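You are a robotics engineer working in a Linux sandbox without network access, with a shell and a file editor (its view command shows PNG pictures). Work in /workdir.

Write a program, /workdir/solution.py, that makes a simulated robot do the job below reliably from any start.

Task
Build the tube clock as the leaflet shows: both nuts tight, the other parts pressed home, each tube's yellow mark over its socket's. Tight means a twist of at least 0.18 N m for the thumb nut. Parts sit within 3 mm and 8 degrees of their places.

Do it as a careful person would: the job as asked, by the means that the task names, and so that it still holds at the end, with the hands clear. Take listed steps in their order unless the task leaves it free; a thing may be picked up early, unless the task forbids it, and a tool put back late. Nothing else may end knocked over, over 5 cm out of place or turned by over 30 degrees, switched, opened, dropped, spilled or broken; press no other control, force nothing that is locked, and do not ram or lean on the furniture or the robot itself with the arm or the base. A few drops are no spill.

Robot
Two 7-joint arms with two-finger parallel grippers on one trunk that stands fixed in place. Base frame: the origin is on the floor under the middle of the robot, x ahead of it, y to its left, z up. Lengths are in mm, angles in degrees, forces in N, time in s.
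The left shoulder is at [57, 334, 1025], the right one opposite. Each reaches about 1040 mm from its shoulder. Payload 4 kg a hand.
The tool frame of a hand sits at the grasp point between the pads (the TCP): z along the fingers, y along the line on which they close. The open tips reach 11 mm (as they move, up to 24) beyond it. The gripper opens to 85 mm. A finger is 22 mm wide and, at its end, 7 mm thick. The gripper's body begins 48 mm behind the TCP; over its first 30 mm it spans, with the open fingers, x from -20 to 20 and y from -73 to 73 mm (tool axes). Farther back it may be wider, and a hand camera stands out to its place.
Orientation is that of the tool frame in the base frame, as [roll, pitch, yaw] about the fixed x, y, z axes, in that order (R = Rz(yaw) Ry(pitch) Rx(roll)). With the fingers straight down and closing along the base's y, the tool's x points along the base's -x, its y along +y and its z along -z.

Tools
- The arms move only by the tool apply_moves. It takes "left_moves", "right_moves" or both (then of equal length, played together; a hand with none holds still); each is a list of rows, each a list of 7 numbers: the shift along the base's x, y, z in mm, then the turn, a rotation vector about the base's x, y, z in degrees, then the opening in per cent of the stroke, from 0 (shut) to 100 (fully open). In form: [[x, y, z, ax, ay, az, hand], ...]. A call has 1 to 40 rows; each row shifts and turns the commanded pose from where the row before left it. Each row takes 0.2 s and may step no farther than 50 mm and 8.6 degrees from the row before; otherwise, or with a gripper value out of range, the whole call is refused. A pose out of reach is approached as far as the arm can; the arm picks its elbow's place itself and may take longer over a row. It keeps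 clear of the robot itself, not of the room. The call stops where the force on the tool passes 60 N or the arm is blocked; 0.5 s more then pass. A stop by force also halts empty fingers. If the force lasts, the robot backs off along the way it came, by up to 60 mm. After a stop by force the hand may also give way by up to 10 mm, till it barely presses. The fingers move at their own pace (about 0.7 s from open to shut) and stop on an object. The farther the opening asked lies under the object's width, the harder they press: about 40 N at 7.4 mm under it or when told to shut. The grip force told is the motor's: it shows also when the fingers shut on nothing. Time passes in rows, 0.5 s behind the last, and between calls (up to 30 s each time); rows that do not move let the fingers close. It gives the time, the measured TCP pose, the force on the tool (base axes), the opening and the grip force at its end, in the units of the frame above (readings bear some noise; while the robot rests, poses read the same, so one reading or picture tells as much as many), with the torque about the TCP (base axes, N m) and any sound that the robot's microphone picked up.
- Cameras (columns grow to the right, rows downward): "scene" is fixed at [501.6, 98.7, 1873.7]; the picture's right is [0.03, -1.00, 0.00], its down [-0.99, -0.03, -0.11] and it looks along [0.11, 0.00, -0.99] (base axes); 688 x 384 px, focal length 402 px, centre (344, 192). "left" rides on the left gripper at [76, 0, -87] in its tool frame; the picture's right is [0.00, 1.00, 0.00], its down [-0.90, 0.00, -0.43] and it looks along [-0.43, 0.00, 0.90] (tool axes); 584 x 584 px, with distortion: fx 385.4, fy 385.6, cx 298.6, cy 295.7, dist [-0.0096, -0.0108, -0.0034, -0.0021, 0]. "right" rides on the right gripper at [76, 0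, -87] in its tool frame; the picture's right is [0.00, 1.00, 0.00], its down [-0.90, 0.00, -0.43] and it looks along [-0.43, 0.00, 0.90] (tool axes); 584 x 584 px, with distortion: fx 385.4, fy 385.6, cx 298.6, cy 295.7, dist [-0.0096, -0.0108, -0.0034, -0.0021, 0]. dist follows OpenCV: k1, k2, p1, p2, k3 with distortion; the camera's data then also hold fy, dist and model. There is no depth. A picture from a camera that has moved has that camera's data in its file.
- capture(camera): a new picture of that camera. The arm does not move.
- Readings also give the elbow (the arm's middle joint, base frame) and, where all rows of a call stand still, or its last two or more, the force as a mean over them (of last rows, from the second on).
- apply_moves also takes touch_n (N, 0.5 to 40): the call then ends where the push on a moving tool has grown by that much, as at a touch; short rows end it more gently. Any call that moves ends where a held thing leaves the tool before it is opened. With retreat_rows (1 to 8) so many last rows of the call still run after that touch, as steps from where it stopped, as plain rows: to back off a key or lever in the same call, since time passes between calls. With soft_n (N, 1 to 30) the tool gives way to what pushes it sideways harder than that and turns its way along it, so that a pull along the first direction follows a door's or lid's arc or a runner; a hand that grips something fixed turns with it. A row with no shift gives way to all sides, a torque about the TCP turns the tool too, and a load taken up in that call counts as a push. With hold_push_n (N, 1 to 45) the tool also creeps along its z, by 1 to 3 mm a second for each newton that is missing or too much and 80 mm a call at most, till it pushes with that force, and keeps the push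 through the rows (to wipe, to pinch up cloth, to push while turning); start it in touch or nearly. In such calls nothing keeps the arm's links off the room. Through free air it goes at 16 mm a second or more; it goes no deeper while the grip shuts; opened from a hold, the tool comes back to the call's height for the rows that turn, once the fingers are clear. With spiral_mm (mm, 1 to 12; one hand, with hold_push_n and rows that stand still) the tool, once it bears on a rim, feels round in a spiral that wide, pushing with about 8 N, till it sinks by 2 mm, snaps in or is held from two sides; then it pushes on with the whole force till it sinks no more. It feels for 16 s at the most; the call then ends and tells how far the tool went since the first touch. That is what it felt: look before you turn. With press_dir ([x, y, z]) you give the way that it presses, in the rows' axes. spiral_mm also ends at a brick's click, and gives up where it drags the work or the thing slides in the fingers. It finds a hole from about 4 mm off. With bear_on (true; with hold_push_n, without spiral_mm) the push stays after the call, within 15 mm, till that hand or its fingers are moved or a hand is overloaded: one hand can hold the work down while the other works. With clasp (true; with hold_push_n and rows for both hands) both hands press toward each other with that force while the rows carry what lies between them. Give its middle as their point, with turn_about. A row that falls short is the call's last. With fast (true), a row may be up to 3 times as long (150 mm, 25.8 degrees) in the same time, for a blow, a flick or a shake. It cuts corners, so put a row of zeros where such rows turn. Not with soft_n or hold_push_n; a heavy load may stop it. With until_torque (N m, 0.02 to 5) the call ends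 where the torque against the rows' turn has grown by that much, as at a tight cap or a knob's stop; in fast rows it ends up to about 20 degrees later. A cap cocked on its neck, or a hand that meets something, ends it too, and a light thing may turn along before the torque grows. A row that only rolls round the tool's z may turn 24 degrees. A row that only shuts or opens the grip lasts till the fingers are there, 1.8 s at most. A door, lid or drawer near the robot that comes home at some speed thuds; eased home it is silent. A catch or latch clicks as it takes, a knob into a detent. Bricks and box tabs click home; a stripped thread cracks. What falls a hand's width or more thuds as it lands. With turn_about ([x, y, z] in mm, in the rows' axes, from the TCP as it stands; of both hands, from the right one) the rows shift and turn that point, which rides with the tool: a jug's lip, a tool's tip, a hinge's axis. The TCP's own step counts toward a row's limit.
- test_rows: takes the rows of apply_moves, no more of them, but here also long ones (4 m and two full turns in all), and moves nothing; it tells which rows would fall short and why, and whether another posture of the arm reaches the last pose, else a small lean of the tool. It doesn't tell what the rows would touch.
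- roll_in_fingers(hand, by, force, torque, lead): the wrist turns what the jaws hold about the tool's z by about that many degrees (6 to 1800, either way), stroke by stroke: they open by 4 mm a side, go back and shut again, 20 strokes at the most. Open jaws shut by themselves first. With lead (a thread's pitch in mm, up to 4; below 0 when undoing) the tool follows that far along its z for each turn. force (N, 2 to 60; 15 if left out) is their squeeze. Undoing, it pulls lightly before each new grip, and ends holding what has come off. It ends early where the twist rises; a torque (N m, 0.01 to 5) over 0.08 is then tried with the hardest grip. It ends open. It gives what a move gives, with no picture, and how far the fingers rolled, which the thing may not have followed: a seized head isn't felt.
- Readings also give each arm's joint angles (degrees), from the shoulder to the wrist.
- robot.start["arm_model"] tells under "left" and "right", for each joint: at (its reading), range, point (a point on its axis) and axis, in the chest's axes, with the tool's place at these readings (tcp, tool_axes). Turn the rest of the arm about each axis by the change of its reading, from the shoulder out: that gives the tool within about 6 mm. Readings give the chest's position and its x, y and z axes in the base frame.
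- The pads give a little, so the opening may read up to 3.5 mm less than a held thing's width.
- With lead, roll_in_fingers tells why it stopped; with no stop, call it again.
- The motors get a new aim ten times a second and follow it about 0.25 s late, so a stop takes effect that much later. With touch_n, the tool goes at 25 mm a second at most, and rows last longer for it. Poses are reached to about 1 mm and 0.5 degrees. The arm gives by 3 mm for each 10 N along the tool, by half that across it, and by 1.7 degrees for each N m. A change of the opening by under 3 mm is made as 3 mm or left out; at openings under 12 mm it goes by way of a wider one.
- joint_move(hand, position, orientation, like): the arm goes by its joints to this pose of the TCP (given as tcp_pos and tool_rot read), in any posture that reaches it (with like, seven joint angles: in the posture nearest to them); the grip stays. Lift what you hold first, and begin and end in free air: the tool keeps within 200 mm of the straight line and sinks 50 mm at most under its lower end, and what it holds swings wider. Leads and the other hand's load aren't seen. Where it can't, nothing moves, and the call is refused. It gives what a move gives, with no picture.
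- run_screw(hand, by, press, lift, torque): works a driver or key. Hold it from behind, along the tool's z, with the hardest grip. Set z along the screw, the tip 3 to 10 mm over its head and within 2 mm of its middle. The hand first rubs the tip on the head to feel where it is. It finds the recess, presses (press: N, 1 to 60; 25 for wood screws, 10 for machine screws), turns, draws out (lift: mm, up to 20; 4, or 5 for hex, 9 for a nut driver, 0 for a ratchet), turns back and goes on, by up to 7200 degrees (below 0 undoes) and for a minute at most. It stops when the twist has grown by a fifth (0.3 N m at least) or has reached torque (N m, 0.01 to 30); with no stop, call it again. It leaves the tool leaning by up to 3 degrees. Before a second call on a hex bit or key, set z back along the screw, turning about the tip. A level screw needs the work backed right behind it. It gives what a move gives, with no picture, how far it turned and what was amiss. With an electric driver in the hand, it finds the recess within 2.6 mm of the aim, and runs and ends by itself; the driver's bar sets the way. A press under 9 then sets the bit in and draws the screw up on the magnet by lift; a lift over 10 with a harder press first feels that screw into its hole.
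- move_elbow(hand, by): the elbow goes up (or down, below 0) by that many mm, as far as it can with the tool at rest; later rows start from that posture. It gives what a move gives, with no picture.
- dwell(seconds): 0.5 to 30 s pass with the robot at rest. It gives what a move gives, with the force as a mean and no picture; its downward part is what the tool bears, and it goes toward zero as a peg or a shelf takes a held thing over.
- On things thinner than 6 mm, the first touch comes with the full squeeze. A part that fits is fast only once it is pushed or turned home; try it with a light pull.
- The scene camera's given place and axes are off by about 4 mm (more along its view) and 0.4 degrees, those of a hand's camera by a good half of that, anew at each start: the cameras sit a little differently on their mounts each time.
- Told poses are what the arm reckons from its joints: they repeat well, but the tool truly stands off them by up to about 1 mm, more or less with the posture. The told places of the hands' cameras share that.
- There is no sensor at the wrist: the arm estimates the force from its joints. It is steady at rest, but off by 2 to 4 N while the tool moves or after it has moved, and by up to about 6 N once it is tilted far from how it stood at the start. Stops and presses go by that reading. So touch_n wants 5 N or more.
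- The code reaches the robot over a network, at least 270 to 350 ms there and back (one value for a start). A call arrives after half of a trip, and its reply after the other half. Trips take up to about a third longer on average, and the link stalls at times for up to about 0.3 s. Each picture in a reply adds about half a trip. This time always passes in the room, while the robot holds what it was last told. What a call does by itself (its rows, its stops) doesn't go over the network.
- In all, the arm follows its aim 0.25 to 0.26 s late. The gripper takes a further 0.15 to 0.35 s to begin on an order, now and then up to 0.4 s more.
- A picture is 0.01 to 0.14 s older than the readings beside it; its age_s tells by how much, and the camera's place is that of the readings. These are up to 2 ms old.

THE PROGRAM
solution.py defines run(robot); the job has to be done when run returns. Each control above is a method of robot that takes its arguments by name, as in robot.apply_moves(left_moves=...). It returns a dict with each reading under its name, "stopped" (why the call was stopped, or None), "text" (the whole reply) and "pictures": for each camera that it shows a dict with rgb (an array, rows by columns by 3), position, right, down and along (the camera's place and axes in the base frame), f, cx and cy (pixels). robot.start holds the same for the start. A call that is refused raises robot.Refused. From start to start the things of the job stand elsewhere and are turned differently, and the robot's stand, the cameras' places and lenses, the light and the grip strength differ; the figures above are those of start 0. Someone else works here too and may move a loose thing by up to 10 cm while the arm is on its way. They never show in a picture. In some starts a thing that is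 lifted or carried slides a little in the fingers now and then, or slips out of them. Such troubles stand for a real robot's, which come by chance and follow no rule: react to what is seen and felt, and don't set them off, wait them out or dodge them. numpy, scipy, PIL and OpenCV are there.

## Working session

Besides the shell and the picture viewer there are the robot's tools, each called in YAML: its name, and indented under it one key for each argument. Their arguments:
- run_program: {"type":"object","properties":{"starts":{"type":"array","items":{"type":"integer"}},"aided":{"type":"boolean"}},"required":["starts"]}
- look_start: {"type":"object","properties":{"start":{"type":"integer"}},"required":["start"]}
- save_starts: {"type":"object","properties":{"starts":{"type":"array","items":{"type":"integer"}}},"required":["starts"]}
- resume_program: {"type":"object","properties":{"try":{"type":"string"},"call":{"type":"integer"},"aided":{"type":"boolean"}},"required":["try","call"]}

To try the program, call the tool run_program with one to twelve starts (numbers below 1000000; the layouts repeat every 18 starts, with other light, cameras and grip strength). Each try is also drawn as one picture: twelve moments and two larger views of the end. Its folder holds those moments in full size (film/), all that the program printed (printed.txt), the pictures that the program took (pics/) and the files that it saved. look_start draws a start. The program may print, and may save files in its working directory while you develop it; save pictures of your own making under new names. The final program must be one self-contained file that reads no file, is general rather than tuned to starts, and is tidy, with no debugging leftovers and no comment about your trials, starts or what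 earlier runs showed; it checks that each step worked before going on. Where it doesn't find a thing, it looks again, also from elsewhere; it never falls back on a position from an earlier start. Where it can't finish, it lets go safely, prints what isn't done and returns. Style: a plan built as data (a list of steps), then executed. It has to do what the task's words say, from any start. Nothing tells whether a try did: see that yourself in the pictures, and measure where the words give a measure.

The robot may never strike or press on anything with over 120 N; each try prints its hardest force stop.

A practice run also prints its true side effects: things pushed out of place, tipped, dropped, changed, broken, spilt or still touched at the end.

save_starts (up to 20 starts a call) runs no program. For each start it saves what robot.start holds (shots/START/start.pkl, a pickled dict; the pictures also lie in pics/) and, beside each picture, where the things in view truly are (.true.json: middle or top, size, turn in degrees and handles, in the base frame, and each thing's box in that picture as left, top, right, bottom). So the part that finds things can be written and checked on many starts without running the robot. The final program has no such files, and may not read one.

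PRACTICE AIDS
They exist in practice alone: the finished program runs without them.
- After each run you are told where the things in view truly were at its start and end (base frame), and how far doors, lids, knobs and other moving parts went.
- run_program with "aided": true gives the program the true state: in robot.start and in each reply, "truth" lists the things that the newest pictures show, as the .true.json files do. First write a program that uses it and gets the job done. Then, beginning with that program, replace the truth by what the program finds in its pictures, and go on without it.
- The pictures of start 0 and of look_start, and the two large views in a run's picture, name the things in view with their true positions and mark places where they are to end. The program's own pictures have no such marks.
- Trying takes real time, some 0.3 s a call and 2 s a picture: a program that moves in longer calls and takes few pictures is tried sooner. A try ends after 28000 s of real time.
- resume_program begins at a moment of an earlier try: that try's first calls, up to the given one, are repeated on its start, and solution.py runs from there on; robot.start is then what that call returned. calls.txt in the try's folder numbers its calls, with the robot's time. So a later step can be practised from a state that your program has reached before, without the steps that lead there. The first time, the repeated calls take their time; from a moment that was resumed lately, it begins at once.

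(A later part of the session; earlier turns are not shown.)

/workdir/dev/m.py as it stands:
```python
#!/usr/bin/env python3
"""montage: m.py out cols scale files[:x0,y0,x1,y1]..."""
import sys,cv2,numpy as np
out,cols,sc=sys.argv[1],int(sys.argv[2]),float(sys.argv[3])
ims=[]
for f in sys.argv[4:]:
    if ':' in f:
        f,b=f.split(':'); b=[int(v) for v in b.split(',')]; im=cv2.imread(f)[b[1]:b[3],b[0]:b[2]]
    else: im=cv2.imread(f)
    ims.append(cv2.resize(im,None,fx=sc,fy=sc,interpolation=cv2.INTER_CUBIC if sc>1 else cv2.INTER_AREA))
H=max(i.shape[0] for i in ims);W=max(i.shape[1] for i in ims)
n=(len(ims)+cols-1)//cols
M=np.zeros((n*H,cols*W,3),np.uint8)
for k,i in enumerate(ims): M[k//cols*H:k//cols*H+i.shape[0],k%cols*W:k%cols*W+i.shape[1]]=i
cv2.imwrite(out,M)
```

```bash
cd /workdir; mkdir -p dev/src; cat > dev/ba.py <<'EOF'
"""bundle adjustment on matched features: hand-eye and per-view errors"""
import pickle,glob,sys,cv2,numpy as np
from scipy.spatial.transform import Rotation as Rot
from scipy.optimize import least_squares
from scipy.sparse import lil_matrix
R=sys.argv[1]
fs=sorted(glob.glob(R+'/[LR][0-9]*.pkl'))
V=[]
sift=cv2.SIFT_create(3000,contrastThreshold=0.02)
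for f in fs:
    d=pickle.load(open(f,'rb')); p=d['pic']; h='left' if f.split('/')[-1][0]=='L' else 'right'
    K=np.array([[p['f'],0,p['cx']],[0,p['fy'],p['cy']],[0,0,1]])
    Rc=np.array([p['right'],p['down'],p['along']]).T; u,_,vt=np.linalg.svd(Rc); Rc=u@vt
    Rt=Rot.from_euler('xyz',d['r'][h+'_tool_rot'],degrees=True).as_matrix()
    print(f[-7:],np.round(Rt.T@(p['position']-np.array(d['r'][h+'_tcp_pos'])),2),np.round(Rt.T@Rc[:,2],4),np.round(Rt.T@Rc[:,0],4),p['age_s'])
EOF
python3 dev/ba.py runs/006_start0; grep -v "^\[" runs/006_start0/log.txt | cut -c1-170
```

```text
L00.pkl [ 76.03  -0.   -86.37] [-4.300e-01  3.000e-04  9.028e-01] [ 3.e-04  1.e+00 -2.e-04] 0.016
L01.pkl [ 76.01   0.5  -86.65] [-0.4299  0.      0.9029] [4.e-04 1.e+00 1.e-04] 0.025
L02.pkl [ 76.15   0.13 -86.42] [-4.297e-01 -9.000e-04  9.030e-01] [-8.e-04  1.e+00  6.e-04] 0.036
L03.pkl [ 76.02   0.4  -86.78] [-0.4286 -0.0037  0.9035] [-3.0e-04  1.0e+00  3.9e-03] 0.041
L04.pkl [ 76.25  -0.68 -86.75] [-4.272e-01 -4.000e-04  9.042e-01] [-2.e-04  1.e+00  3.e-04] 0.039
L05.pkl [ 77.03  -0.18 -87.37] [-0.4307 -0.0038  0.9025] [-1.0e-04  1.0e+00  4.1e-03] 0.018
L06.pkl [ 76.09   0.23 -87.22] [-0.4302 -0.0012  0.9028] [0.0012 1.     0.0019] 0.02
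L07.pkl [ 76.04  -0.75 -86.85] [-4.281e-01 -2.000e-04  9.037e-01] [5.e-04 1.e+00 5.e-04] 0.038
L08.pkl [ 76.11  -0.09 -86.53] [-4.298e-01 -2.000e-04  9.029e-01] [-1.e-03  1.e+00 -3.e-04] 0.032
L09.pkl [ 76.96   0.52 -86.97] [-0.4288 -0.0015  0.9034] [-0.0034  1.      0.    ] 0.036
L10.pkl [ 76.13   0.27 -86.2 ] [-4.285e-01 -5.000e-04  9.035e-01] [-1.9e-03  1.0e+00 -3.0e-04] 0.031
L11.pkl [ 75.02   0.37 -87.06] [-4.290e-01  2.000e-04  9.033e-01] [-1.5e-03  1.0e+00 -9.0e-04] 0.019
L12.pkl [ 76.19   0.35 -86.64] [-0.4282 -0.0013  0.9037] [-1.2e-03  1.0e+00  8.0e-04] 0.029
R00.pkl [ 75.56  -0.45 -86.73] [-4.324e-01  6.000e-04  9.017e-01] [ 1.e-04  1.e+00 -7.e-04] 0.022
R01.pkl [ 7.530e+01 -4.000e-02 -8.752e+01] [-0.4285 -0.0013  0.9035] [3.0e-04 1.0e+00 1.6e-03] 0.017
R02.pkl [ 75.44   0.4  -87.16] [-4.297e-01 -2.000e-04  9.030e-01] [-2.e-04  1.e+00  1.e-04] 0.032
R03.pkl [ 7.459e+01  4.000e-02 -8.742e+01] [-0.4283 -0.0038  0.9037] [0.0016 1.     0.005 ] 0.027
R04.pkl [ 75.54  -0.75 -86.79] [-4.284e-01 -4.000e-04  9.036e-01] [-2.1e-03  1.0e+00 -6.0e-04] 0.022
R05.pkl [ 75.09   0.15 -87.67] [-0.429   0.0012  0.9033] [ 3.0e-04  1.0e+00 -1.2e-03] 0.03
R06.pkl [ 75.45  -0.27 -87.17] [-4.293e-01 -5.000e-04  9.032e-01] [-0.e+00  1.e+00  5.e-04] 0.025
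R07.pkl [ 75.28   0.21 -87.33] [-4.297e-01 -8.000e-04  9.030e-01] [0.0018 1.     0.0017] 0.048
R08.pkl [ 75.13  -0.1  -87.58] [-0.4279 -0.0014  0.9038] [-1.4e-03  1.0e+00  9.0e-04] 0.043
     left hand out of reach, approached as far as the arm can: row 9 (row 9: joint 4 at its end (1 is at the shoulder); short by 9.0 mm and 0.0 degrees)
     left hand out of reach, approached as far as the arm can: row 4 (row 4: joint 7 at its end (1 is at the shoulder); short by 5.0 mm and 3.0 degrees)
 left [644.4, 50.1, 998.0] [180.0, 6.2, 179.9] F [-1.4, 1.6, -0.1] T [-0.27, -0.21, 0.03] w 51.2 0.0 None 37.3
 left [644.4, 50.1, 998.0] [180.0, 6.2, 179.9] F [-1.4, 1.4, 0.1] T [-0.23, -0.22, 0.04] w 21.1 0.0 None 40.1
 left [644.4, 50.1, 998.0] [180.0, 6.2, 179.9] F [-1.4, 1.6, 0.2] T [-0.27, -0.19, 0.04] w 0.0 29.3 None 42.9
     right hand out of reach, approached as far as the arm can: row 3 (row 3: joint 4 at its end (1 is at the shoulder); short by 21.0 mm and 2.0 degrees)
     right hand out of reach, approached as far as the arm can: row 1 (row 1: joint 7 at its end (1 is at the shoulder); short by 9.0 mm and 7.0 degrees)
```

```bash
cd /workdir; grep "^\[" runs/006_start0/log.txt | cut -c1-80 | sed -n 10,13p; python3 -c "
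import pickle,numpy as np
from scipy.spatial.transform import Rotation as Rot
for n in ['L12','Lg60','Lg25','Lg0']:
    d=pickle.load(open('runs/006_start0/%s.pkl'%n,'rb'));p=d['pic']
    Rt=Rot.from_euler('xyz',d['r']['left_tool_rot'],degrees=True).as_matrix()
    print(d['r']['left_tcp_pos'],d['r']['left_tool_rot'],p['position'],p['along'],np.round(Rt.T@(p['position']-np.array(d['r']['left_tcp_pos'])),2),d['r']['left_joint angles'])
"; R=runs/006_start0; dev/m.py pics/a.png 3 0.9 $R/Lg60.png $R/Lg25.png $R/Lg0.png
```

```text
[673.5 111.5 904.4] left [674.0, 112.1, 904.4] [179.8, 5.9, -134.9] F [-1.4, -0.
[657.4 122.  888. ] left [656.4, 120.8, 888.9] [-179.8, 26.0, -120.0] F [-0.9, -
[655.9 144.5 899.9] left [655.4, 144.9, 899.0] [179.9, -4.1, -80.0] F [-1.7, 0.0
[644.1  50.  998.3] left [644.6, 49.9, 998.0] [180.0, 6.2, 179.9] F [-0.9, 1.4, 
[644.6, 49.9, 998.0] [180.0, 6.2, 179.9] [ 559.5   50.4 1075.9] [ 0.5233 -0.0022 -0.8521] [ 76.19   0.35 -86.64] [7.4, 65.6, -90.8, 44.0, 78.2, 104.1, 127.3]
[644.4, 50.1, 998.0] [180.0, 6.2, 179.9] [ 559.5   50.6 1076. ] [ 0.5235 -0.0021 -0.852 ] [ 75.98   0.35 -86.71] [7.3, 65.6, -90.8, 44.1, 78.2, 104.1, 127.3]
[644.4, 50.1, 998.0] [180.0, 6.2, 179.9] [ 559.5   50.6 1076. ] [ 0.5235 -0.0021 -0.852 ] [ 75.98   0.35 -86.71] [7.3, 65.6, -90.8, 44.1, 78.2, 104.1, 127.3]
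[644.4, 50.1, 998.0] [180.0, 6.2, 179.9] [ 559.5   50.6 1076. ] [ 0.5235 -0.0022 -0.852 ] [ 75.98   0.35 -86.71] [7.3, 65.6, -90.8, 44.1, 78.2, 104.1, 127.3]
```

View /workdir/pics/a.png

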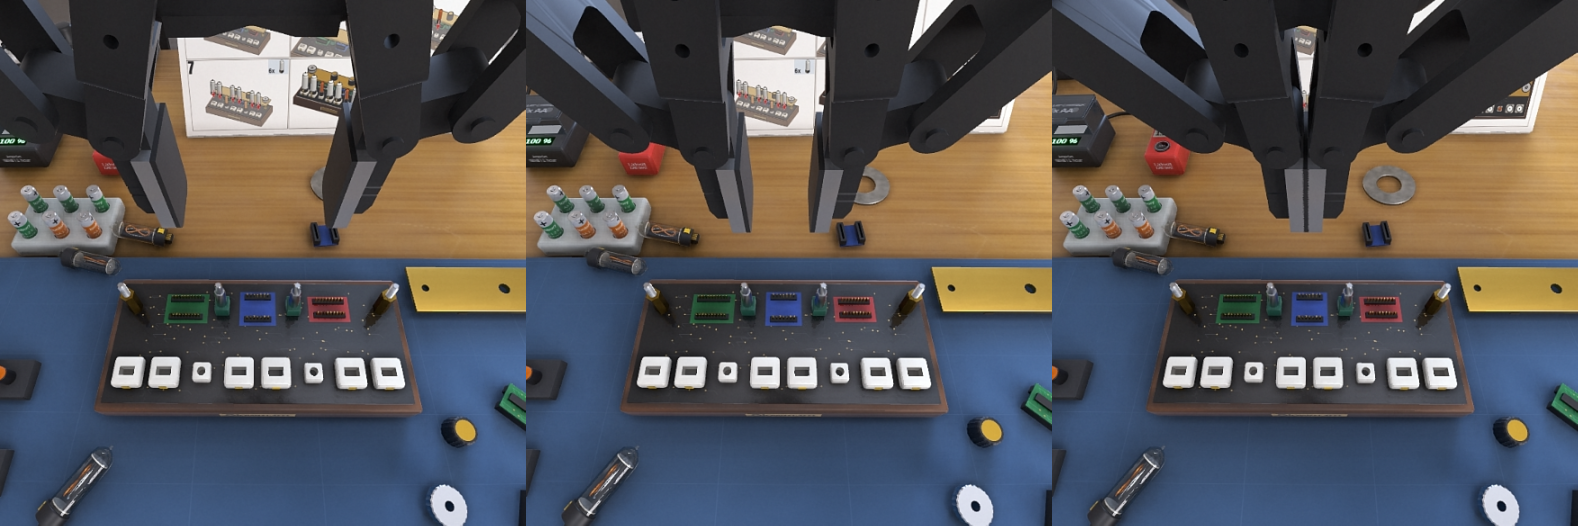

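```bash
cd /workdir; cat > dev/src/a_geo.py <<'EOF'
# ---------------------------------------------------------------- poses

UP = np.array([0.0, 0.0, 1.0])


def unit(v):
    v = np.asarray(v, float)
    return v / (np.linalg.norm(v, axis=-1, keepdims=True) + 1e-12)


def frame(R=None, p=(0, 0, 0)):
    T = np.eye(4)
    if R is not None:
        T[:3, :3] = R
    T[:3, 3] = p
    return T


def shift(x=0.0, y=0.0, z=0.0):
    return frame(None, (x, y, z))


def turn(axis, degrees):
    if isinstance(axis, str):
        axis = np.eye(3)["xyz".index(axis)]
    return frame(cv2.Rodrigues(unit(axis) * np.radians(degrees))[0])


def inv(T):
    return frame(T[:3, :3].T, -T[:3, :3].T @ T[:3, 3])


def put(T, points):
    return np.asarray(points, float) @ T[:3, :3].T + T[:3, 3]


def rotvec(R):
    return Rotation.from_matrix(R[:3, :3]).as_rotvec(degrees=True)


def nudged(T, step):
    """T shifted by step[:3] (mm) and turned about its own origin by step[3:] (degrees)."""
    R = cv2.Rodrigues(np.radians(np.asarray(step[3:], float)))[0]
    return frame(R @ T[:3, :3], T[:3, 3] + step[:3])


def gap(A, B):
    """The step that takes pose A to pose B."""
    return np.r_[B[:3, 3] - A[:3, 3], rotvec(B[:3, :3] @ A[:3, :3].T)]


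def angle(a, b):
    return float(np.degrees(np.arccos(np.clip(unit(a) @ unit(b), -1, 1))))


def axes_zy(z, y):
    """The rotation whose z axis is z and whose y axis lies nearest to y."""
    z = unit(z)
    x = unit(np.cross(y, z))
    return np.array([x, np.cross(z, x), z]).T

EOF
cat > dev/src/b_shapes.py <<'EOF'
# ---------------------------------------------------------------- shapes

class Solid:
    """A convex piece of a part, with its colour; 'edges' tells whether its outline is crisp."""

    def __init__(self, points, colour, edges=True):
        points = np.asarray(points, float)
        hull = ConvexHull(points)
        self.colour, self.points = colour, points[hull.vertices]
        self.planes = hull.equations[np.unique(hull.equations.round(4) + 0.0, axis=0, return_index=True)[1]]
        self.triangles, self.facing = points[hull.simplices], hull.equations[:, :3]
        self.centre = (self.points.min(0) + self.points.max(0)) / 2
        self.radius = np.linalg.norm(self.points - self.centre, axis=1).max()
        self.edges = [np.r_[points[np.delete(corners, k)].ravel(), self.facing[i], self.facing[j]]
                      for i, corners in enumerate(hull.simplices) for k, j in enumerate(hull.neighbors[i])
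                      if edges and i < j and self.facing[i] @ self.facing[j] < 0.9995]

    def entry(self, origins, directions):
        """For each ray, the multiple of its direction at which it enters the solid (inf if never)."""
        height = origins @ self.planes[:, :3].T + self.planes[:, 3]
        rate = directions @ self.planes[:, :3].T
        t = -height / np.where(np.abs(rate) < 1e-9, 1e-9, rate)
        enter = np.where(rate <= -1e-9, t, -np.inf).max(1)
        leave = np.where(rate > -1e-9, t, np.inf).min(1)
        return np.where((enter < leave) & (leave > 0), enter, np.inf)

    def distance(self, points):
        return (points @ self.planes[:, :3].T + self.planes[:, 3]).max(1)


def box(x, y, z, colour, edges=True):
    """Each of x, y and z is a (from, to) pair, or a half width about zero."""
    spans = [(-s, s) if np.isscalar(s) else s for s in (x, y, z)]
    return Solid(list(itertools.product(*spans)), colour, edges)


def lathe(profile, colour, at=(0, 0), sides=24, edges=True, phase=0.0):
    """A round piece about an upright axis; profile is a list of (radius, z)."""
    a = np.radians(phase) + np.arange(sides) * 2 * np.pi / sides
    rings = [np.c_[at[0] + r * np.cos(a), at[1] + r * np.sin(a), np.full(sides, z)] for r, z in profile]
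    return Solid(np.vstack(rings), colour, edges)


class Shape:
    """A rigid thing made of solids, in its own frame."""

    def __init__(self, solids):
        self.solids = solids
        self.corners = np.vstack([s.points for s in solids])
        self.centre = (self.corners.min(0) + self.corners.max(0)) / 2
        self.radius = np.linalg.norm(self.corners - self.centre, axis=1).max()
        self.edges = np.array([e for s in solids for e in s.edges]).reshape(-1, 4, 3)

    def blocks(self, points, eye):
        """Which of the points this shape hides from the eye."""
        rays = eye - points
        reach = np.linalg.norm(rays, axis=1)
        rays = rays / reach[:, None]
        origins, hidden = points + 0.15 * rays, np.zeros(len(points), bool)
        for solid in self.solids:
            near = np.flatnonzero(~hidden & (np.linalg.norm(np.cross(solid.centre - origins, rays), axis=1)
                                             < solid.radius))
            if len(near):
                hidden[near] = solid.entry(origins[near], rays[near]) < reach[near]
        return hidden

    def outline(self, eye, spacing):
        """Points on the edges that show from the eye, and the edges' directions."""
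        a, b, n0, n1 = self.edges.transpose(1, 0, 2)
        sight = unit(eye - (a + b) / 2)
        f0, f1 = (n0 * sight).sum(1), (n1 * sight).sum(1)
        shown = (f0 * f1 < 0) | ((np.minimum(f0, f1) > 0) & ((n0 * n1).sum(1) < 0.6))
        a, b = a[shown], b[shown]
        ends = np.cumsum(np.linalg.norm(b - a, axis=1))
        marks = np.arange(spacing / 2, ends[-1], spacing)
        k = np.searchsorted(ends, marks)
        along = unit(b - a)[k]
        points = b[k] - along * (ends[k] - marks)[:, None]
        seen = ~self.blocks(points + 0.03 * unit(n0 + n1)[shown][k], eye)
        return points[seen], along[seen]

    def distance(self, points):
        return np.min([s.distance(points) for s in self.solids], axis=0)

EOF
cat > dev/ba.py <<'EOF'
"""bundle adjustment on matched features: hand-eye and per-view errors"""
import pickle,glob,sys,cv2,numpy as np, itertools
from scipy.spatial.transform import Rotation
from scipy.optimize import least_squares
from scipy.sparse import lil_matrix
exec(open('/workdir/dev/src/a_geo.py').read())
R=sys.argv[1]
fs=sorted(glob.glob(R+'/[LR][0-9]*.pkl'))
V=[]
sift=cv2.SIFT_create(3000,contrastThreshold=0.015)
mask=np.ones((584,584),np.uint8); mask[350:,:190]=0; mask[350:,410:]=0; mask[520:]=0
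for f in fs:
    d=pickle.load(open(f,'rb')); p=d['pic']; h='left' if f.split('/')[-1][0]=='L' else 'right'
    K=np.array([[p['f'],0,p['cx']],[0,p['fy'],p['cy']],[0,0,1]])
    Rc=np.array([p['right'],p['down'],p['along']]).T; u,_,vt=np.linalg.svd(Rc); Rc=u@vt
    Tt=frame(Rotation.from_euler('xyz',d['r'][h+'_tool_rot'],degrees=True).as_matrix(),d['r'][h+'_tcp_pos'])
    kp,de=sift.detectAndCompute(cv2.cvtColor(p['rgb'],cv2.COLOR_RGB2GRAY),mask)
    uv=cv2.undistortPoints(np.array([k.pt for k in kp])[:,None]-0.25,K,np.array(p['dist']))[:,0]
    V.append(dict(T=frame(Rc,p['position']),Tt=Tt,uv=uv,de=de,h=int(h=='right'),n=f[-7:-4]))
def tri(obs):
    A=np.zeros((3,3));b=np.zeros(3)
    for i,k in obs:
        d=unit(V[i]['T'][:3,:3]@np.r_[V[i]['uv'][k],1]);M=np.eye(3)-np.outer(d,d);A+=M;b+=M@V[i]['T'][:3,3]
    return np.linalg.solve(A+1e-9*np.eye(3),b)
par={}
def find(a):
    while par.setdefault(a,a)!=a: a=par[a]
    return a
bf=cv2.BFMatcher()
for i,j in itertools.combinations(range(len(V)),2):
    for m,n in bf.knnMatch(V[i]['de'],V[j]['de'],2):
        if m.distance<0.7*n.distance:
            o=[(i,m.queryIdx),(j,m.trainIdx)];P=tri(o)
            q=[put(inv(V[a]['T']),P) for a,_ in o]
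            if 745<P[2]<1000 and all(np.linalg.norm(x[:2]/x[2]-V[a]['uv'][k])*x[2]<3.5 and 50<x[2]<600 for x,(a,k) in zip(q,o)): par[find(o[0])]=find(o[1])
tr={}
for a in list(par): tr.setdefault(find(a),[]).append(a)
tr=[t for t in tr.values() if len(t)>=3 and len({i for i,_ in t})==len(t)]
P=np.array([tri(t) for t in tr]); oi=np.array([i for t in tr for i,_ in t]); op=np.array([n for n,t in enumerate(tr) for _ in t]); uv=np.array([V[i]['uv'][k] for t in tr for i,k in t])
print(len(tr),len(oi),np.bincount(oi))
nv=len(V)
MOUNT=frame(np.array([[0,1,0],[-0.9031,0,-0.4294],[-0.4294,0,0.9031]]).T,(75.7,0,-87))
def cams(x): return np.array([nudged(v['T']@inv(MOUNT),x[12+6*i:18+6*i])@MOUNT@nudged(np.eye(4),x[6*v['h']:6*v['h']+6]) for i,v in enumerate(V)])
def res(x):
    C=cams(x);X=x[12+6*nv:].reshape(-1,3)
    q=np.einsum('nji,nj->ni',C[oi,:3,:3],X[op]-C[oi,:3,3])
    e=(q[:,:2]/q[:,2:]-uv)*385/0.3
    e=e/np.sqrt(np.sqrt(1+(e**2).sum(1,keepdims=True)/4))
    return np.r_[e.ravel(),x[:12]/np.tile([2,2,2,.3,.3,.3],2),x[12:12+6*nv]/np.tile([.5,.5,.5,.1,.1,.1],nv)]
x=np.r_[np.zeros(12+6*nv),P.ravel()]
S=lil_matrix((2*len(oi)+12+6*nv,len(x)))
for n,(i,p) in enumerate(zip(oi,op)):
    S[2*n:2*n+2,6*V[i]['h']:6*V[i]['h']+6]=1;S[2*n:2*n+2,12+6*i:18+6*i]=1;S[2*n:2*n+2,12+6*nv+3*p:15+6*nv+3*p]=1
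for k in range(12+6*nv): S[2*len(oi)+k,k]=1
from scipy.optimize._numdiff import approx_derivative
import scipy.sparse as sp, scipy.sparse.linalg as sl
S=S.tocsr()
for it in range(25):
    r=res(x);J=approx_derivative(res,x,method='2-point',abs_step=1e-4,sparsity=S)
    x=x-0.8*sl.spsolve((J.T@J+1e-4*sp.eye(len(x))).tocsc(),J.T@r)
print('med px',np.median(np.abs(res(x)[:2*len(oi)]))*0.3)
np.set_printoptions(suppress=True,precision=2)
print(x[:6],x[6:12])
for i,v in enumerate(V): print(v['n'],x[12+6*i:18+6*i],'tcp reading - cam reading',gap(v['T']@inv(MOUNT),v['Tt']))
pickle.dump({v['n']:c for v,c in zip(V,cams(x))},open(R+'/cams.pk','wb'))
EOF
python3 dev/ba.py runs/006_start0
```

```text
498 2121 [107  26  54  86  63 152 109  34  30  90  53  34 209 196  88 109 155 103
  32  29 128 234]
med px 0.14815679301470597
[-0.68  3.41  1.43  0.    0.24 -0.27] [-2.43 -3.53 -4.81  0.01  0.24 -0.07]
L00 [ 0.13  0.22 -0.34 -0.04  0.03  0.03] tcp reading - cam reading [ 0.31 -0.04  0.55 -0.01  0.04 -0.02]
L01 [-0.21  0.08 -0.02 -0.14  0.05 -0.09] tcp reading - cam reading [ 0.29 -0.52  0.29  0.01  0.03 -0.02]
L02 [-0.29  0.1   0.11 -0.04 -0.08  0.02] tcp reading - cam reading [ 0.46 -0.01  0.52  0.04  0.02  0.04]
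L03 [-0.05  0.16  0.28  0.08  0.01  0.07] tcp reading - cam reading [ 0.34 -0.16  0.33  0.19 -0.12  0.04]
L04 [ 0.33  0.24  0.04 -0.03 -0.04 -0.01] tcp reading - cam reading [ 0.43  0.72  0.76  0.01 -0.14  0.02]
L05 [ 0.85 -0.36  0.16 -0.   -0.04  0.04] tcp reading - cam reading [1.28 0.55 0.21 0.2  0.08 0.13]
L06 [ 0.6   0.31  0.17  0.02 -0.08  0.05] tcp reading - cam reading [ 0.35 -0.29 -0.07  0.14 -0.   -0.  ]
L07 [-0.21  0.91 -0.05  0.07 -0.1   0.04] tcp reading - cam reading [ 0.77  0.25  0.43 -0.04 -0.08 -0.01]
L08 [-0.09  0.86  0.14 -0.03  0.13  0.03] tcp reading - cam reading [ 0.34 -0.13  0.45  0.01  0.03  0.06]
L09 [ 0.57 -0.03  0.1  -0.05  0.01 -0.01] tcp reading - cam reading [ 1.1   0.74  0.21  0.01 -0.04  0.2 ]
L10 [ 0.38 -0.24  0.11 -0.01  0.06  0.1 ] tcp reading - cam reading [ 0.17 -0.    1.01  0.02 -0.09  0.09]
L11 [ 0.91  0.1   0.25 -0.02 -0.03 -0.16] tcp reading - cam reading [ 0.44 -0.57  0.02  0.03 -0.04  0.09]
L12 [ 0.18 -0.15 -0.36  0.01 -0.07  0.04] tcp reading - cam reading [ 0.55 -0.19  0.52  0.04 -0.07  0.08]
R00 [ 0.44 -0.29 -0.83 -0.03  0.03  0.01] tcp reading - cam reading [-0.42  0.39 -0.03 -0.04  0.19 -0.01]
R01 [ 0.06 -0.39 -0.63 -0.04 -0.03 -0.03] tcp reading - cam reading [-0.32  0.16 -0.43  0.09 -0.06 -0.02]
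R02 [-0.01  0.07  0.    0.01 -0.02 -0.  ] tcp reading - cam reading [-0.12 -0.44 -0.21 -0.    0.02  0.01]
R03 [-0.53 -0.17  0.14 -0.04 -0.02 -0.  ] tcp reading - cam reading [-0.69  0.29 -0.79  0.29 -0.07  0.07]
R04 [-0.85 -0.11  0.85  0.01  0.05  0.01] tcp reading - cam reading [-0.48  0.74  0.2  -0.07 -0.09  0.09]
R05 [-1.03  0.06  0.14  0.03 -0.05  0.  ] tcp reading - cam reading [ 0.13 -0.34 -0.83 -0.   -0.06 -0.05]
R06 [-1.08  0.28 -0.05  0.11  0.02  0.04] tcp reading - cam reading [-0.35  0.03 -0.25  0.02  0.02  0.01]
R07 [-0.48 -0.86  0.06  0.04  0.04  0.  ] tcp reading - cam reading [-0.38 -0.   -0.46  0.12 -0.05 -0.07]
R08 [ 0.57 -0.57 -0.17  0.01  0.05  0.01] tcp reading - cam reading [-0.28  0.28 -0.56  0.03 -0.09  0.09]
```

```bash
cd /workdir; cat > dev/src/0_head.py <<'EOF'
import itertools

import cv2
import numpy as np
from scipy import ndimage
from scipy.spatial import ConvexHull
from scipy.spatial.transform import Rotation

EOF
cat > dev/src/c_view.py <<'EOF'
# ---------------------------------------------------------------- pictures

class View:
    """A picture with its distortion taken out, and the pose of its camera."""

    def __init__(self, picture, pose=None):
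        self.K = np.array([[picture["f"], 0, picture["cx"]],
                           [0, picture.get("fy", picture["f"]), picture["cy"]], [0, 0, 1.0]])
        self.rgb = np.ascontiguousarray(picture["rgb"])
        self.size = self.rgb.shape[1::-1]
        if picture.get("dist") is not None:
            maps = cv2.initUndistortRectifyMap(self.K, np.array(picture["dist"], float), None, self.K,
                                               self.size, cv2.CV_32FC1)
            self.rgb = cv2.remap(self.rgb, *maps, cv2.INTER_CUBIC, borderMode=cv2.BORDER_REPLICATE)
        u, _, vt = np.linalg.svd(np.array([picture["right"], picture["down"], picture["along"]]).T)
        self.told = frame(u @ vt, picture["position"])
        self.T = self.told if pose is None else pose
        self.free = np.ones(self.rgb.shape[:2], bool)
        self.smooth = cv2.GaussianBlur(self.rgb.astype(np.float32), (0, 0), 0.6)

    @property
    def eye(self):
        return self.T[:3, 3]

    def pixel(self, points, T=None):
        T = self.T if T is None else T
        q = (np.asarray(points, float) - T[:3, 3]) @ T[:3, :3]
        return q[..., :2] / np.maximum(q[..., 2:], 1.0) * np.diag(self.K)[:2] + self.K[:2, 2]

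    def rays(self, pixels):
        q = (np.asarray(pixels, float) - self.K[:2, 2]) / np.diag(self.K)[:2]
        return unit(np.concatenate([q, np.ones(q.shape[:-1] + (1,))], -1) @ self.T[:3, :3].T)

    def on_level(self, pixels, z):
        d = self.rays(pixels)
        return self.eye + d * ((z - self.eye[2]) / np.minimum(d[..., 2:], -1e-3))

    def shows(self, pixels, margin=3):
        u, v = np.rint(pixels[..., 0]).astype(int), np.rint(pixels[..., 1]).astype(int)
        inside = (u >= margin) & (v >= margin) & (u < self.size[0] - margin) & (v < self.size[1] - margin)
        return inside & self.free[np.clip(v, 0, self.size[1] - 1), np.clip(u, 0, self.size[0] - 1)]


def sample(image, pixels):
    """The image's values at a two-dimensional array of pixels."""
    return cv2.remap(image, pixels.astype(np.float32), None, cv2.INTER_LINEAR, borderMode=cv2.BORDER_REPLICATE)


def edge_matches(view, points, along, reach):
    """Near each projected edge point, the picture's own edge: its pixel, the normal and a weight."""
    uv = view.pixel(points)
    tangent = view.pixel(points + 0.5 * along) - uv
    keep = view.shows(uv, reach + 2) & (np.linalg.norm(tangent, axis=1) > 0.1)
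    points, uv, tangent = points[keep], uv[keep], unit(tangent[keep])
    if not len(uv):
        return points, uv, uv, np.zeros(0)
    normal = tangent[:, ::-1] * [1, -1]
    steps = np.arange(-reach - 1, reach + 1.01, 0.5)
    across = uv[:, None] + steps[:, None] * normal[:, None]
    profile = sum(sample(view.smooth, across + s * tangent[:, None]) for s in (-1.2, 0, 1.2)) / 3
    slope = np.linalg.norm(profile[:, 2:] - profile[:, :-2], axis=2)
    inner, steps = slope[:, 1:-1], steps[2:-2]
    peak = (inner >= slope[:, :-2]) & (inner > slope[:, 2:])
    merit = peak * np.sqrt(inner) * np.exp(-0.5 * (steps / (0.7 * reach)) ** 2)
    k, n = merit.argmax(1), np.arange(len(uv))
    a, b, c = slope[n, k], slope[n, k + 1], slope[n, k + 2]
    offset = steps[k] + 0.25 * np.clip((a - c) / np.minimum(a - 2 * b + c, -1e-6), -2, 2)
    weight = np.clip((b - 4) / 16, 0, 1) * peak[n, k]
    return points, uv + offset[:, None] * normal, normal, weight

EOF
cat > dev/lib.py <<'EOF'
import glob,pickle,sys,os,json,time
for _f in sorted(glob.glob('/workdir/dev/src/*.py')): exec(compile(open(_f).read(),_f,'exec'))
np.set_printoptions(suppress=True,precision=2,linewidth=170)
def loadviews(R):
    cams=pickle.load(open(R+'/cams.pk','rb')); V={}
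    for n,T in cams.items():
        v=View(pickle.load(open(f'{R}/{n}.pkl','rb'))['pic'],T)
        v.free[340:,:180]=0; v.free[340:,410:]=0; v.free[530:]=0
        V[n]=v
    return V
def ortho(v,T,xr,yr,z,s=5,grid=10):
    X,Y=np.meshgrid(np.arange(xr[0],xr[1],1/s),np.arange(yr[1],yr[0],-1/s))
    im=cv2.remap(v.rgb,v.pixel(put(T,np.dstack([X,Y,X*0+z]))).astype(np.float32),None,cv2.INTER_CUBIC)[:,:,::-1].copy()
    im=(255*(im/255.)**0.7).astype(np.uint8)
    for x in range(int(np.ceil(xr[0]/grid))*grid,xr[1],grid):
        for y in range(int(np.ceil(yr[0]/grid))*grid,yr[1],grid):
            cv2.drawMarker(im,(int((x-xr[0])*s),int((yr[1]-y)*s)),(255,0,255),0,5)
        cv2.putText(im,str(x),(int((x-xr[0])*s)-8,12),0,0.4,(0,255,255))
    for y in range(int(np.ceil(yr[0]/grid))*grid,yr[1],grid): cv2.putText(im,str(y),(0,int((yr[1]-y)*s)+4),0,0.4,(0,255,255))
    return im
def overlay(v,items,s=3,pad=12,box=None,gamma=0.7,sp=0.8,size=None):
    P=[]
    for sh,T in items:
        p,_=sh.outline(put(inv(T),v.eye),sp); P.append(v.pixel(put(T,p)))
    P=np.vstack(P)
    if box is None:
        lo=np.clip(P.min(0)-pad,0,560).astype(int); hi=np.clip(P.max(0)+pad,24,584).astype(int)
        if size: 
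            c=(lo+hi)//2; h=max(hi-lo)//2; lo=c-h; hi=c+h; s=size/(2*h)
    else: lo,hi=np.array(box[:2]),np.array(box[2:])
    M=np.array([[s,0,-lo[0]*s],[0,s,-lo[1]*s]],float)
    im=cv2.warpAffine(v.rgb,M,tuple(np.rint((hi-lo)*s).astype(int)),flags=cv2.INTER_CUBIC)[:,:,::-1]
    im=(255*(im/255.)**gamma).astype(np.uint8)
    for q in (P-lo)*s: 
        x,y=int(round(q[0])),int(round(q[1]))
        if 0<=x<im.shape[1] and 0<=y<im.shape[0]: im[y,x]=(255,0,255)
    return im[::-1,::-1].copy()
def tile(ims,cols,name='/workdir/pics/a.png'):
    H=max(i.shape[0] for i in ims);W=max(i.shape[1] for i in ims);n=(len(ims)+cols-1)//cols
    M=np.zeros((n*H,min(cols,len(ims))*W,3),np.uint8)
    for k,i in enumerate(ims): M[k//cols*H:k//cols*H+i.shape[0],k%cols*W:k%cols*W+i.shape[1]]=i
    cv2.imwrite(name,M)
EOF
cat > /tmp/t.py <<'EOF'
exec(open('/workdir/dev/lib.py').read())
V=loadviews('runs/006_start0')
B=shift(662,50,762)@turn('z',-90)
tile([ortho(V['L00'],B,(-135,135),(-65,65),26,5.5), ortho(V['L05'],B@turn('x',90),(-135,135),(0,90),-26,5.5)],1)
EOF
python3 /tmp/t.py
```

```text
(no output)
```

View /workdir/pics/a.png

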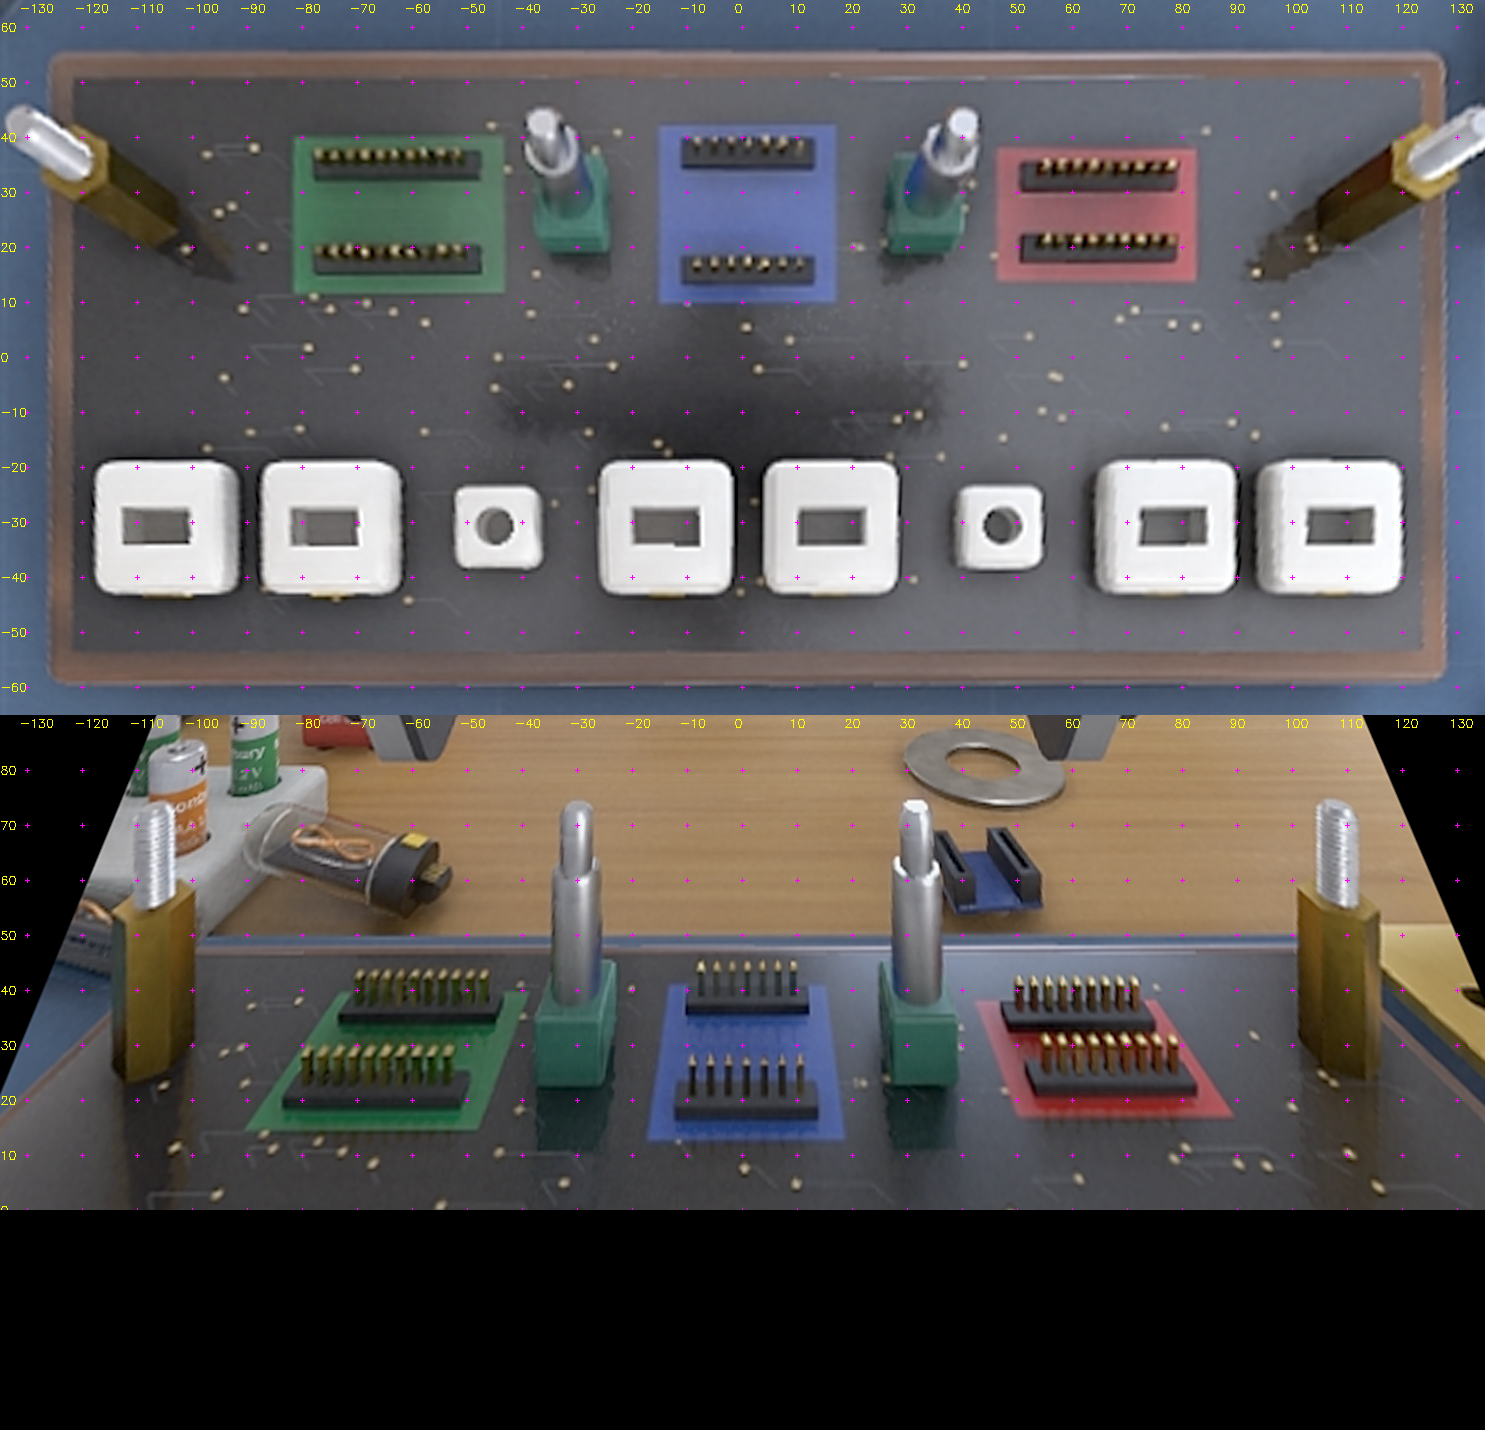

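```bash
cd /workdir; cat >> dev/lib.py <<'EOF'
from scipy.spatial import cKDTree
def anchor(sh,pts):
    """each outline point as a mix of two corners"""
    a,b=sh.edges[:,0],sh.edges[:,1]; d=b-a; L=(d*d).sum(1)
    t=np.clip(np.einsum('nek,ek->ne',pts[:,None]-a,d)/L,0,1)
    e=np.linalg.norm(a+t[...,None]*d-pts[:,None],axis=2).argmin(1)
    # corner indices within the owning solid
    own=np.concatenate([[k]*len(s.edges) for k,s in enumerate(sh.solids)]).astype(int); off=np.r_[0,np.cumsum([len(s.points) for s in sh.solids])]
    ia=np.array([off[own[k]]+np.linalg.norm(sh.solids[own[k]].points-a[k],axis=1).argmin() for k in e],int)
    ib=np.array([off[own[k]]+np.linalg.norm(sh.solids[own[k]].points-b[k],axis=1).argmin() for k in e],int)
    return ia,ib,t[np.arange(len(pts)),e][:,None]
def paramfit(build,par,free,obs,poses,pose_sig,view_sig=(.3,.3,.3,.05,.05,.05),reaches=(6,4,3,2,2,2),sp=1.5,verbose=True):
    """obs: list of (view, pose index). poses: list of 4x4. pose_sig: 6 sigmas (step prior)"""
    par=dict(par); poses=list(poses); nf=len(free); dv=np.zeros((len(obs),6)); T0=[v.T.copy() for v,_ in obs]; P0=list(poses)
    for reach in reaches:
        sh=build(par); D=[(build({**par,k:par[k]+0.01}).corners-sh.corners)/0.01 for k in free]
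        N=nf+6*len(poses)+6*len(obs); H=np.zeros((N,N)); g=np.zeros(N); rs=[]
        for n,(v,pi) in enumerate(obs):
            T=poses[pi]; p,al=sh.outline(put(inv(T),v.eye),sp)
            W,uv,nr,w=edge_matches(v,put(T,p),al@T[:3,:3].T,reach)
            if len(W)<5: continue
            ia,ib,t=anchor(sh,put(inv(T),W)); u0=v.pixel(W)
            G=np.stack([((v.pixel(W+0.01*e)-u0)*nr).sum(1)/0.01 for e in np.eye(3)],1)
            r=((uv-u0)*nr).sum(1); w=w/(1+(r/(0.25*reach))**2)**2/0.5**2/4; rs.append(r[w>0.1])
            J=np.zeros((len(W),N))
            for k,d in enumerate(D): J[:,k]=(G*((d[ia]*(1-t)+d[ib]*t)@T[:3,:3].T)).sum(1)
            o=nf+6*pi; J[:,o:o+3]=G; J[:,o+3:o+6]=np.radians(np.cross(W-T[:3,3],G))
            o=nf+6*len(poses)+6*n; J[:,o:o+3]=-G; J[:,o+3:o+6]=-np.radians(np.cross(W-v.eye,G))
            H+=J.T@(J*w[:,None]); g+=J.T@(w*r)
        sig=np.r_[np.full(nf,2.),np.tile(pose_sig,len(poses)),np.tile(view_sig,len(obs))]
        x0=np.r_[np.zeros(nf),np.concatenate([gap(a,b) for a,b in zip(P0,poses)]),dv.ravel()]
        C=np.linalg.inv(H+np.diag(sig**-2.)); x=C@(g-x0/sig**2)
        for k,name in enumerate(free): par[name]+=x[k]
        poses=[nudged(T,x[nf+6*i:nf+6*i+6]) for i,T in enumerate(poses)]
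        dv+=x[nf+6*len(poses):].reshape(-1,6)
        for (v,_),T,d in zip(obs,T0,dv): v.T=nudged(T,d)
    if verbose:
        print('med',np.median(np.abs(np.concatenate(rs))).round(3),' '.join('%s=%.2f(%.2f)'%(k,par[k],np.sqrt(C[i,i])) for i,k in enumerate(free)))
        for a,b in zip(P0,poses): print('  pose moved',gap(a,b))
    return par,poses
EOF
cat > /tmp/t.py <<'EOF'
exec(open('/workdir/dev/lib.py').read())
V=loadviews('runs/006_start0')
B=shift(662,50,762)@turn('z',-90)@shift(1,0,0)
par=dict(zb=26,bx=123,by=52.5,sy=-30.5,sz=36,hx=6.2,hy=3.4,s1=15,s2=75,s3=105,lx=45,lr=3.4,lz=36,my=26,gx=-64,rx=64,gw=19,gh=14,bw=16,bh=16,rw=18,rh=12,px=108,pr=7,pz=56,tr=3.7,tz=73,kx=31,kr=4.3,kz=61,qr=3,qz=73,cw=6,cz=36,hg=8.5,hb=10.5,hr=6.5,hw=1.7,hz=28.5,hl=2,sw=12)
def build(p):
    z=p['zb']; S=[box(128,58,(0,z-1.5),'b',False),box(p['bx'],p['by'],(z-1.4,z),'k')]
    for s in (-1,1):
        for k in ('s1','s2','s3'):
            x=s*p[k]; S+=[box((x-p['sw'],x+p['sw']),(p['sy']-p['sw'],p['sy']+p['sw']),(z,p['sz']-0.05),'w',False),box((x-p['hx'],x+p['hx']),(p['sy']-p['hy'],p['sy']+p['hy']),(p['sz']-0.05,p['sz']),'h')]
        x=s*p['lx']; S+=[box((x-7,x+7),(p['sy']-7,p['sy']+7),(z,p['lz']-0.05),'w',False),lathe([(p['lr'],p['lz']-.05),(p['lr'],p['lz'])],'h',(x,p['sy']))]
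        a=(s*p['px'],p['my']); S+=[lathe([(p['pr'],z),(p['pr'],p['pz'])],'y',a,6,phase=30),lathe([(p['tr'],p['pz']),(p['tr'],p['tz']-1),(p['tr']-1,p['tz'])],'s',a)]
        x=s*p['kx'];a=(x,p['my']); S+=[box((x-p['cw'],x+p['cw']),(p['my']-p['cw'],p['my']+p['cw']),(z,p['cz']),'g'),lathe([(p['kr'],p['cz']),(p['kr'],p['kz'])],'s',a),lathe([(p['qr'],p['kz']),(p['qr'],p['qz']-.7),(p['qr']-.7,p['qz'])],'s',a)]
    for x,w,h,r in ((p['gx'],p['gw'],p['gh'],p['hg']),(0,p['bw'],p['bh'],p['hb']),(p['rx'],p['rw'],p['rh'],p['hr'])):
        S.append(box((x-w,x+w),(p['my']-h,p['my']+h),(z,z+0.1),'c'))
        for s in (-1,1): S.append(box((x-w+2+p['hl'],x+w-2-p['hl']),(p['my']+s*r-p['hw'],p['my']+s*r+p['hw']),(z+.1,p['hz']),'k'))
    return Shape(S)
free=[k for k in par if k not in('my','zb','sw')]
par,(B,)=paramfit(build,par,free,[(v,0) for v in V.values()],[B],[3,3,3,.1,.1,1],sp=2.5)
print(B)
sh=build(par)
tile([overlay(V[n],[(sh,B)],s=2.6,box=(0,60,584,350)) for n in('L04','R06')],1)
pickle.dump({n:v.T for n,v in V.items()},open('runs/006_start0/cams2.pk','wb'))
EOF
time python3 /tmp/t.py
```

```text
med 0.2 bx=121.48(0.09) by=52.29(0.06) sy=-30.54(0.04) sz=36.39(0.06) hx=5.80(0.02) hy=3.30(0.02) s1=14.42(0.03) s2=73.15(0.06) s3=102.02(0.08) lx=43.79(0.05) lr=3.23(0.03) lz=36.42(0.09) gx=-62.78(0.06) rx=62.88(0.05) gw=18.96(0.03) gh=13.74(0.03) bw=15.89(0.02) bh=15.64(0.03) rw=17.98(0.03) rh=11.70(0.03) px=107.35(0.08) pr=5.98(0.02) pz=54.70(0.08) tr=3.01(0.03) tz=71.22(0.13) kx=30.80(0.03) kr=4.37(0.02) kz=60.06(0.09) qr=2.88(0.03) qz=71.09(0.12) cw=6.13(0.03) cz=35.73(0.13) hg=8.49(0.03) hb=10.43(0.03) hr=6.42(0.03) hw=2.26(0.02) hz=26.72(0.04) hl=1.93(0.03)
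  pose moved [-1.03  0.21  2.56  0.05  0.32  0.05]
[[  0.     1.     0.01 660.97]
 [ -1.     0.    -0.    49.21]
 [ -0.    -0.01   1.   764.56]
 [  0.     0.     0.     1.  ]]
real	0m22.855s
user	0m34.075s
sys	0m1.347s
```

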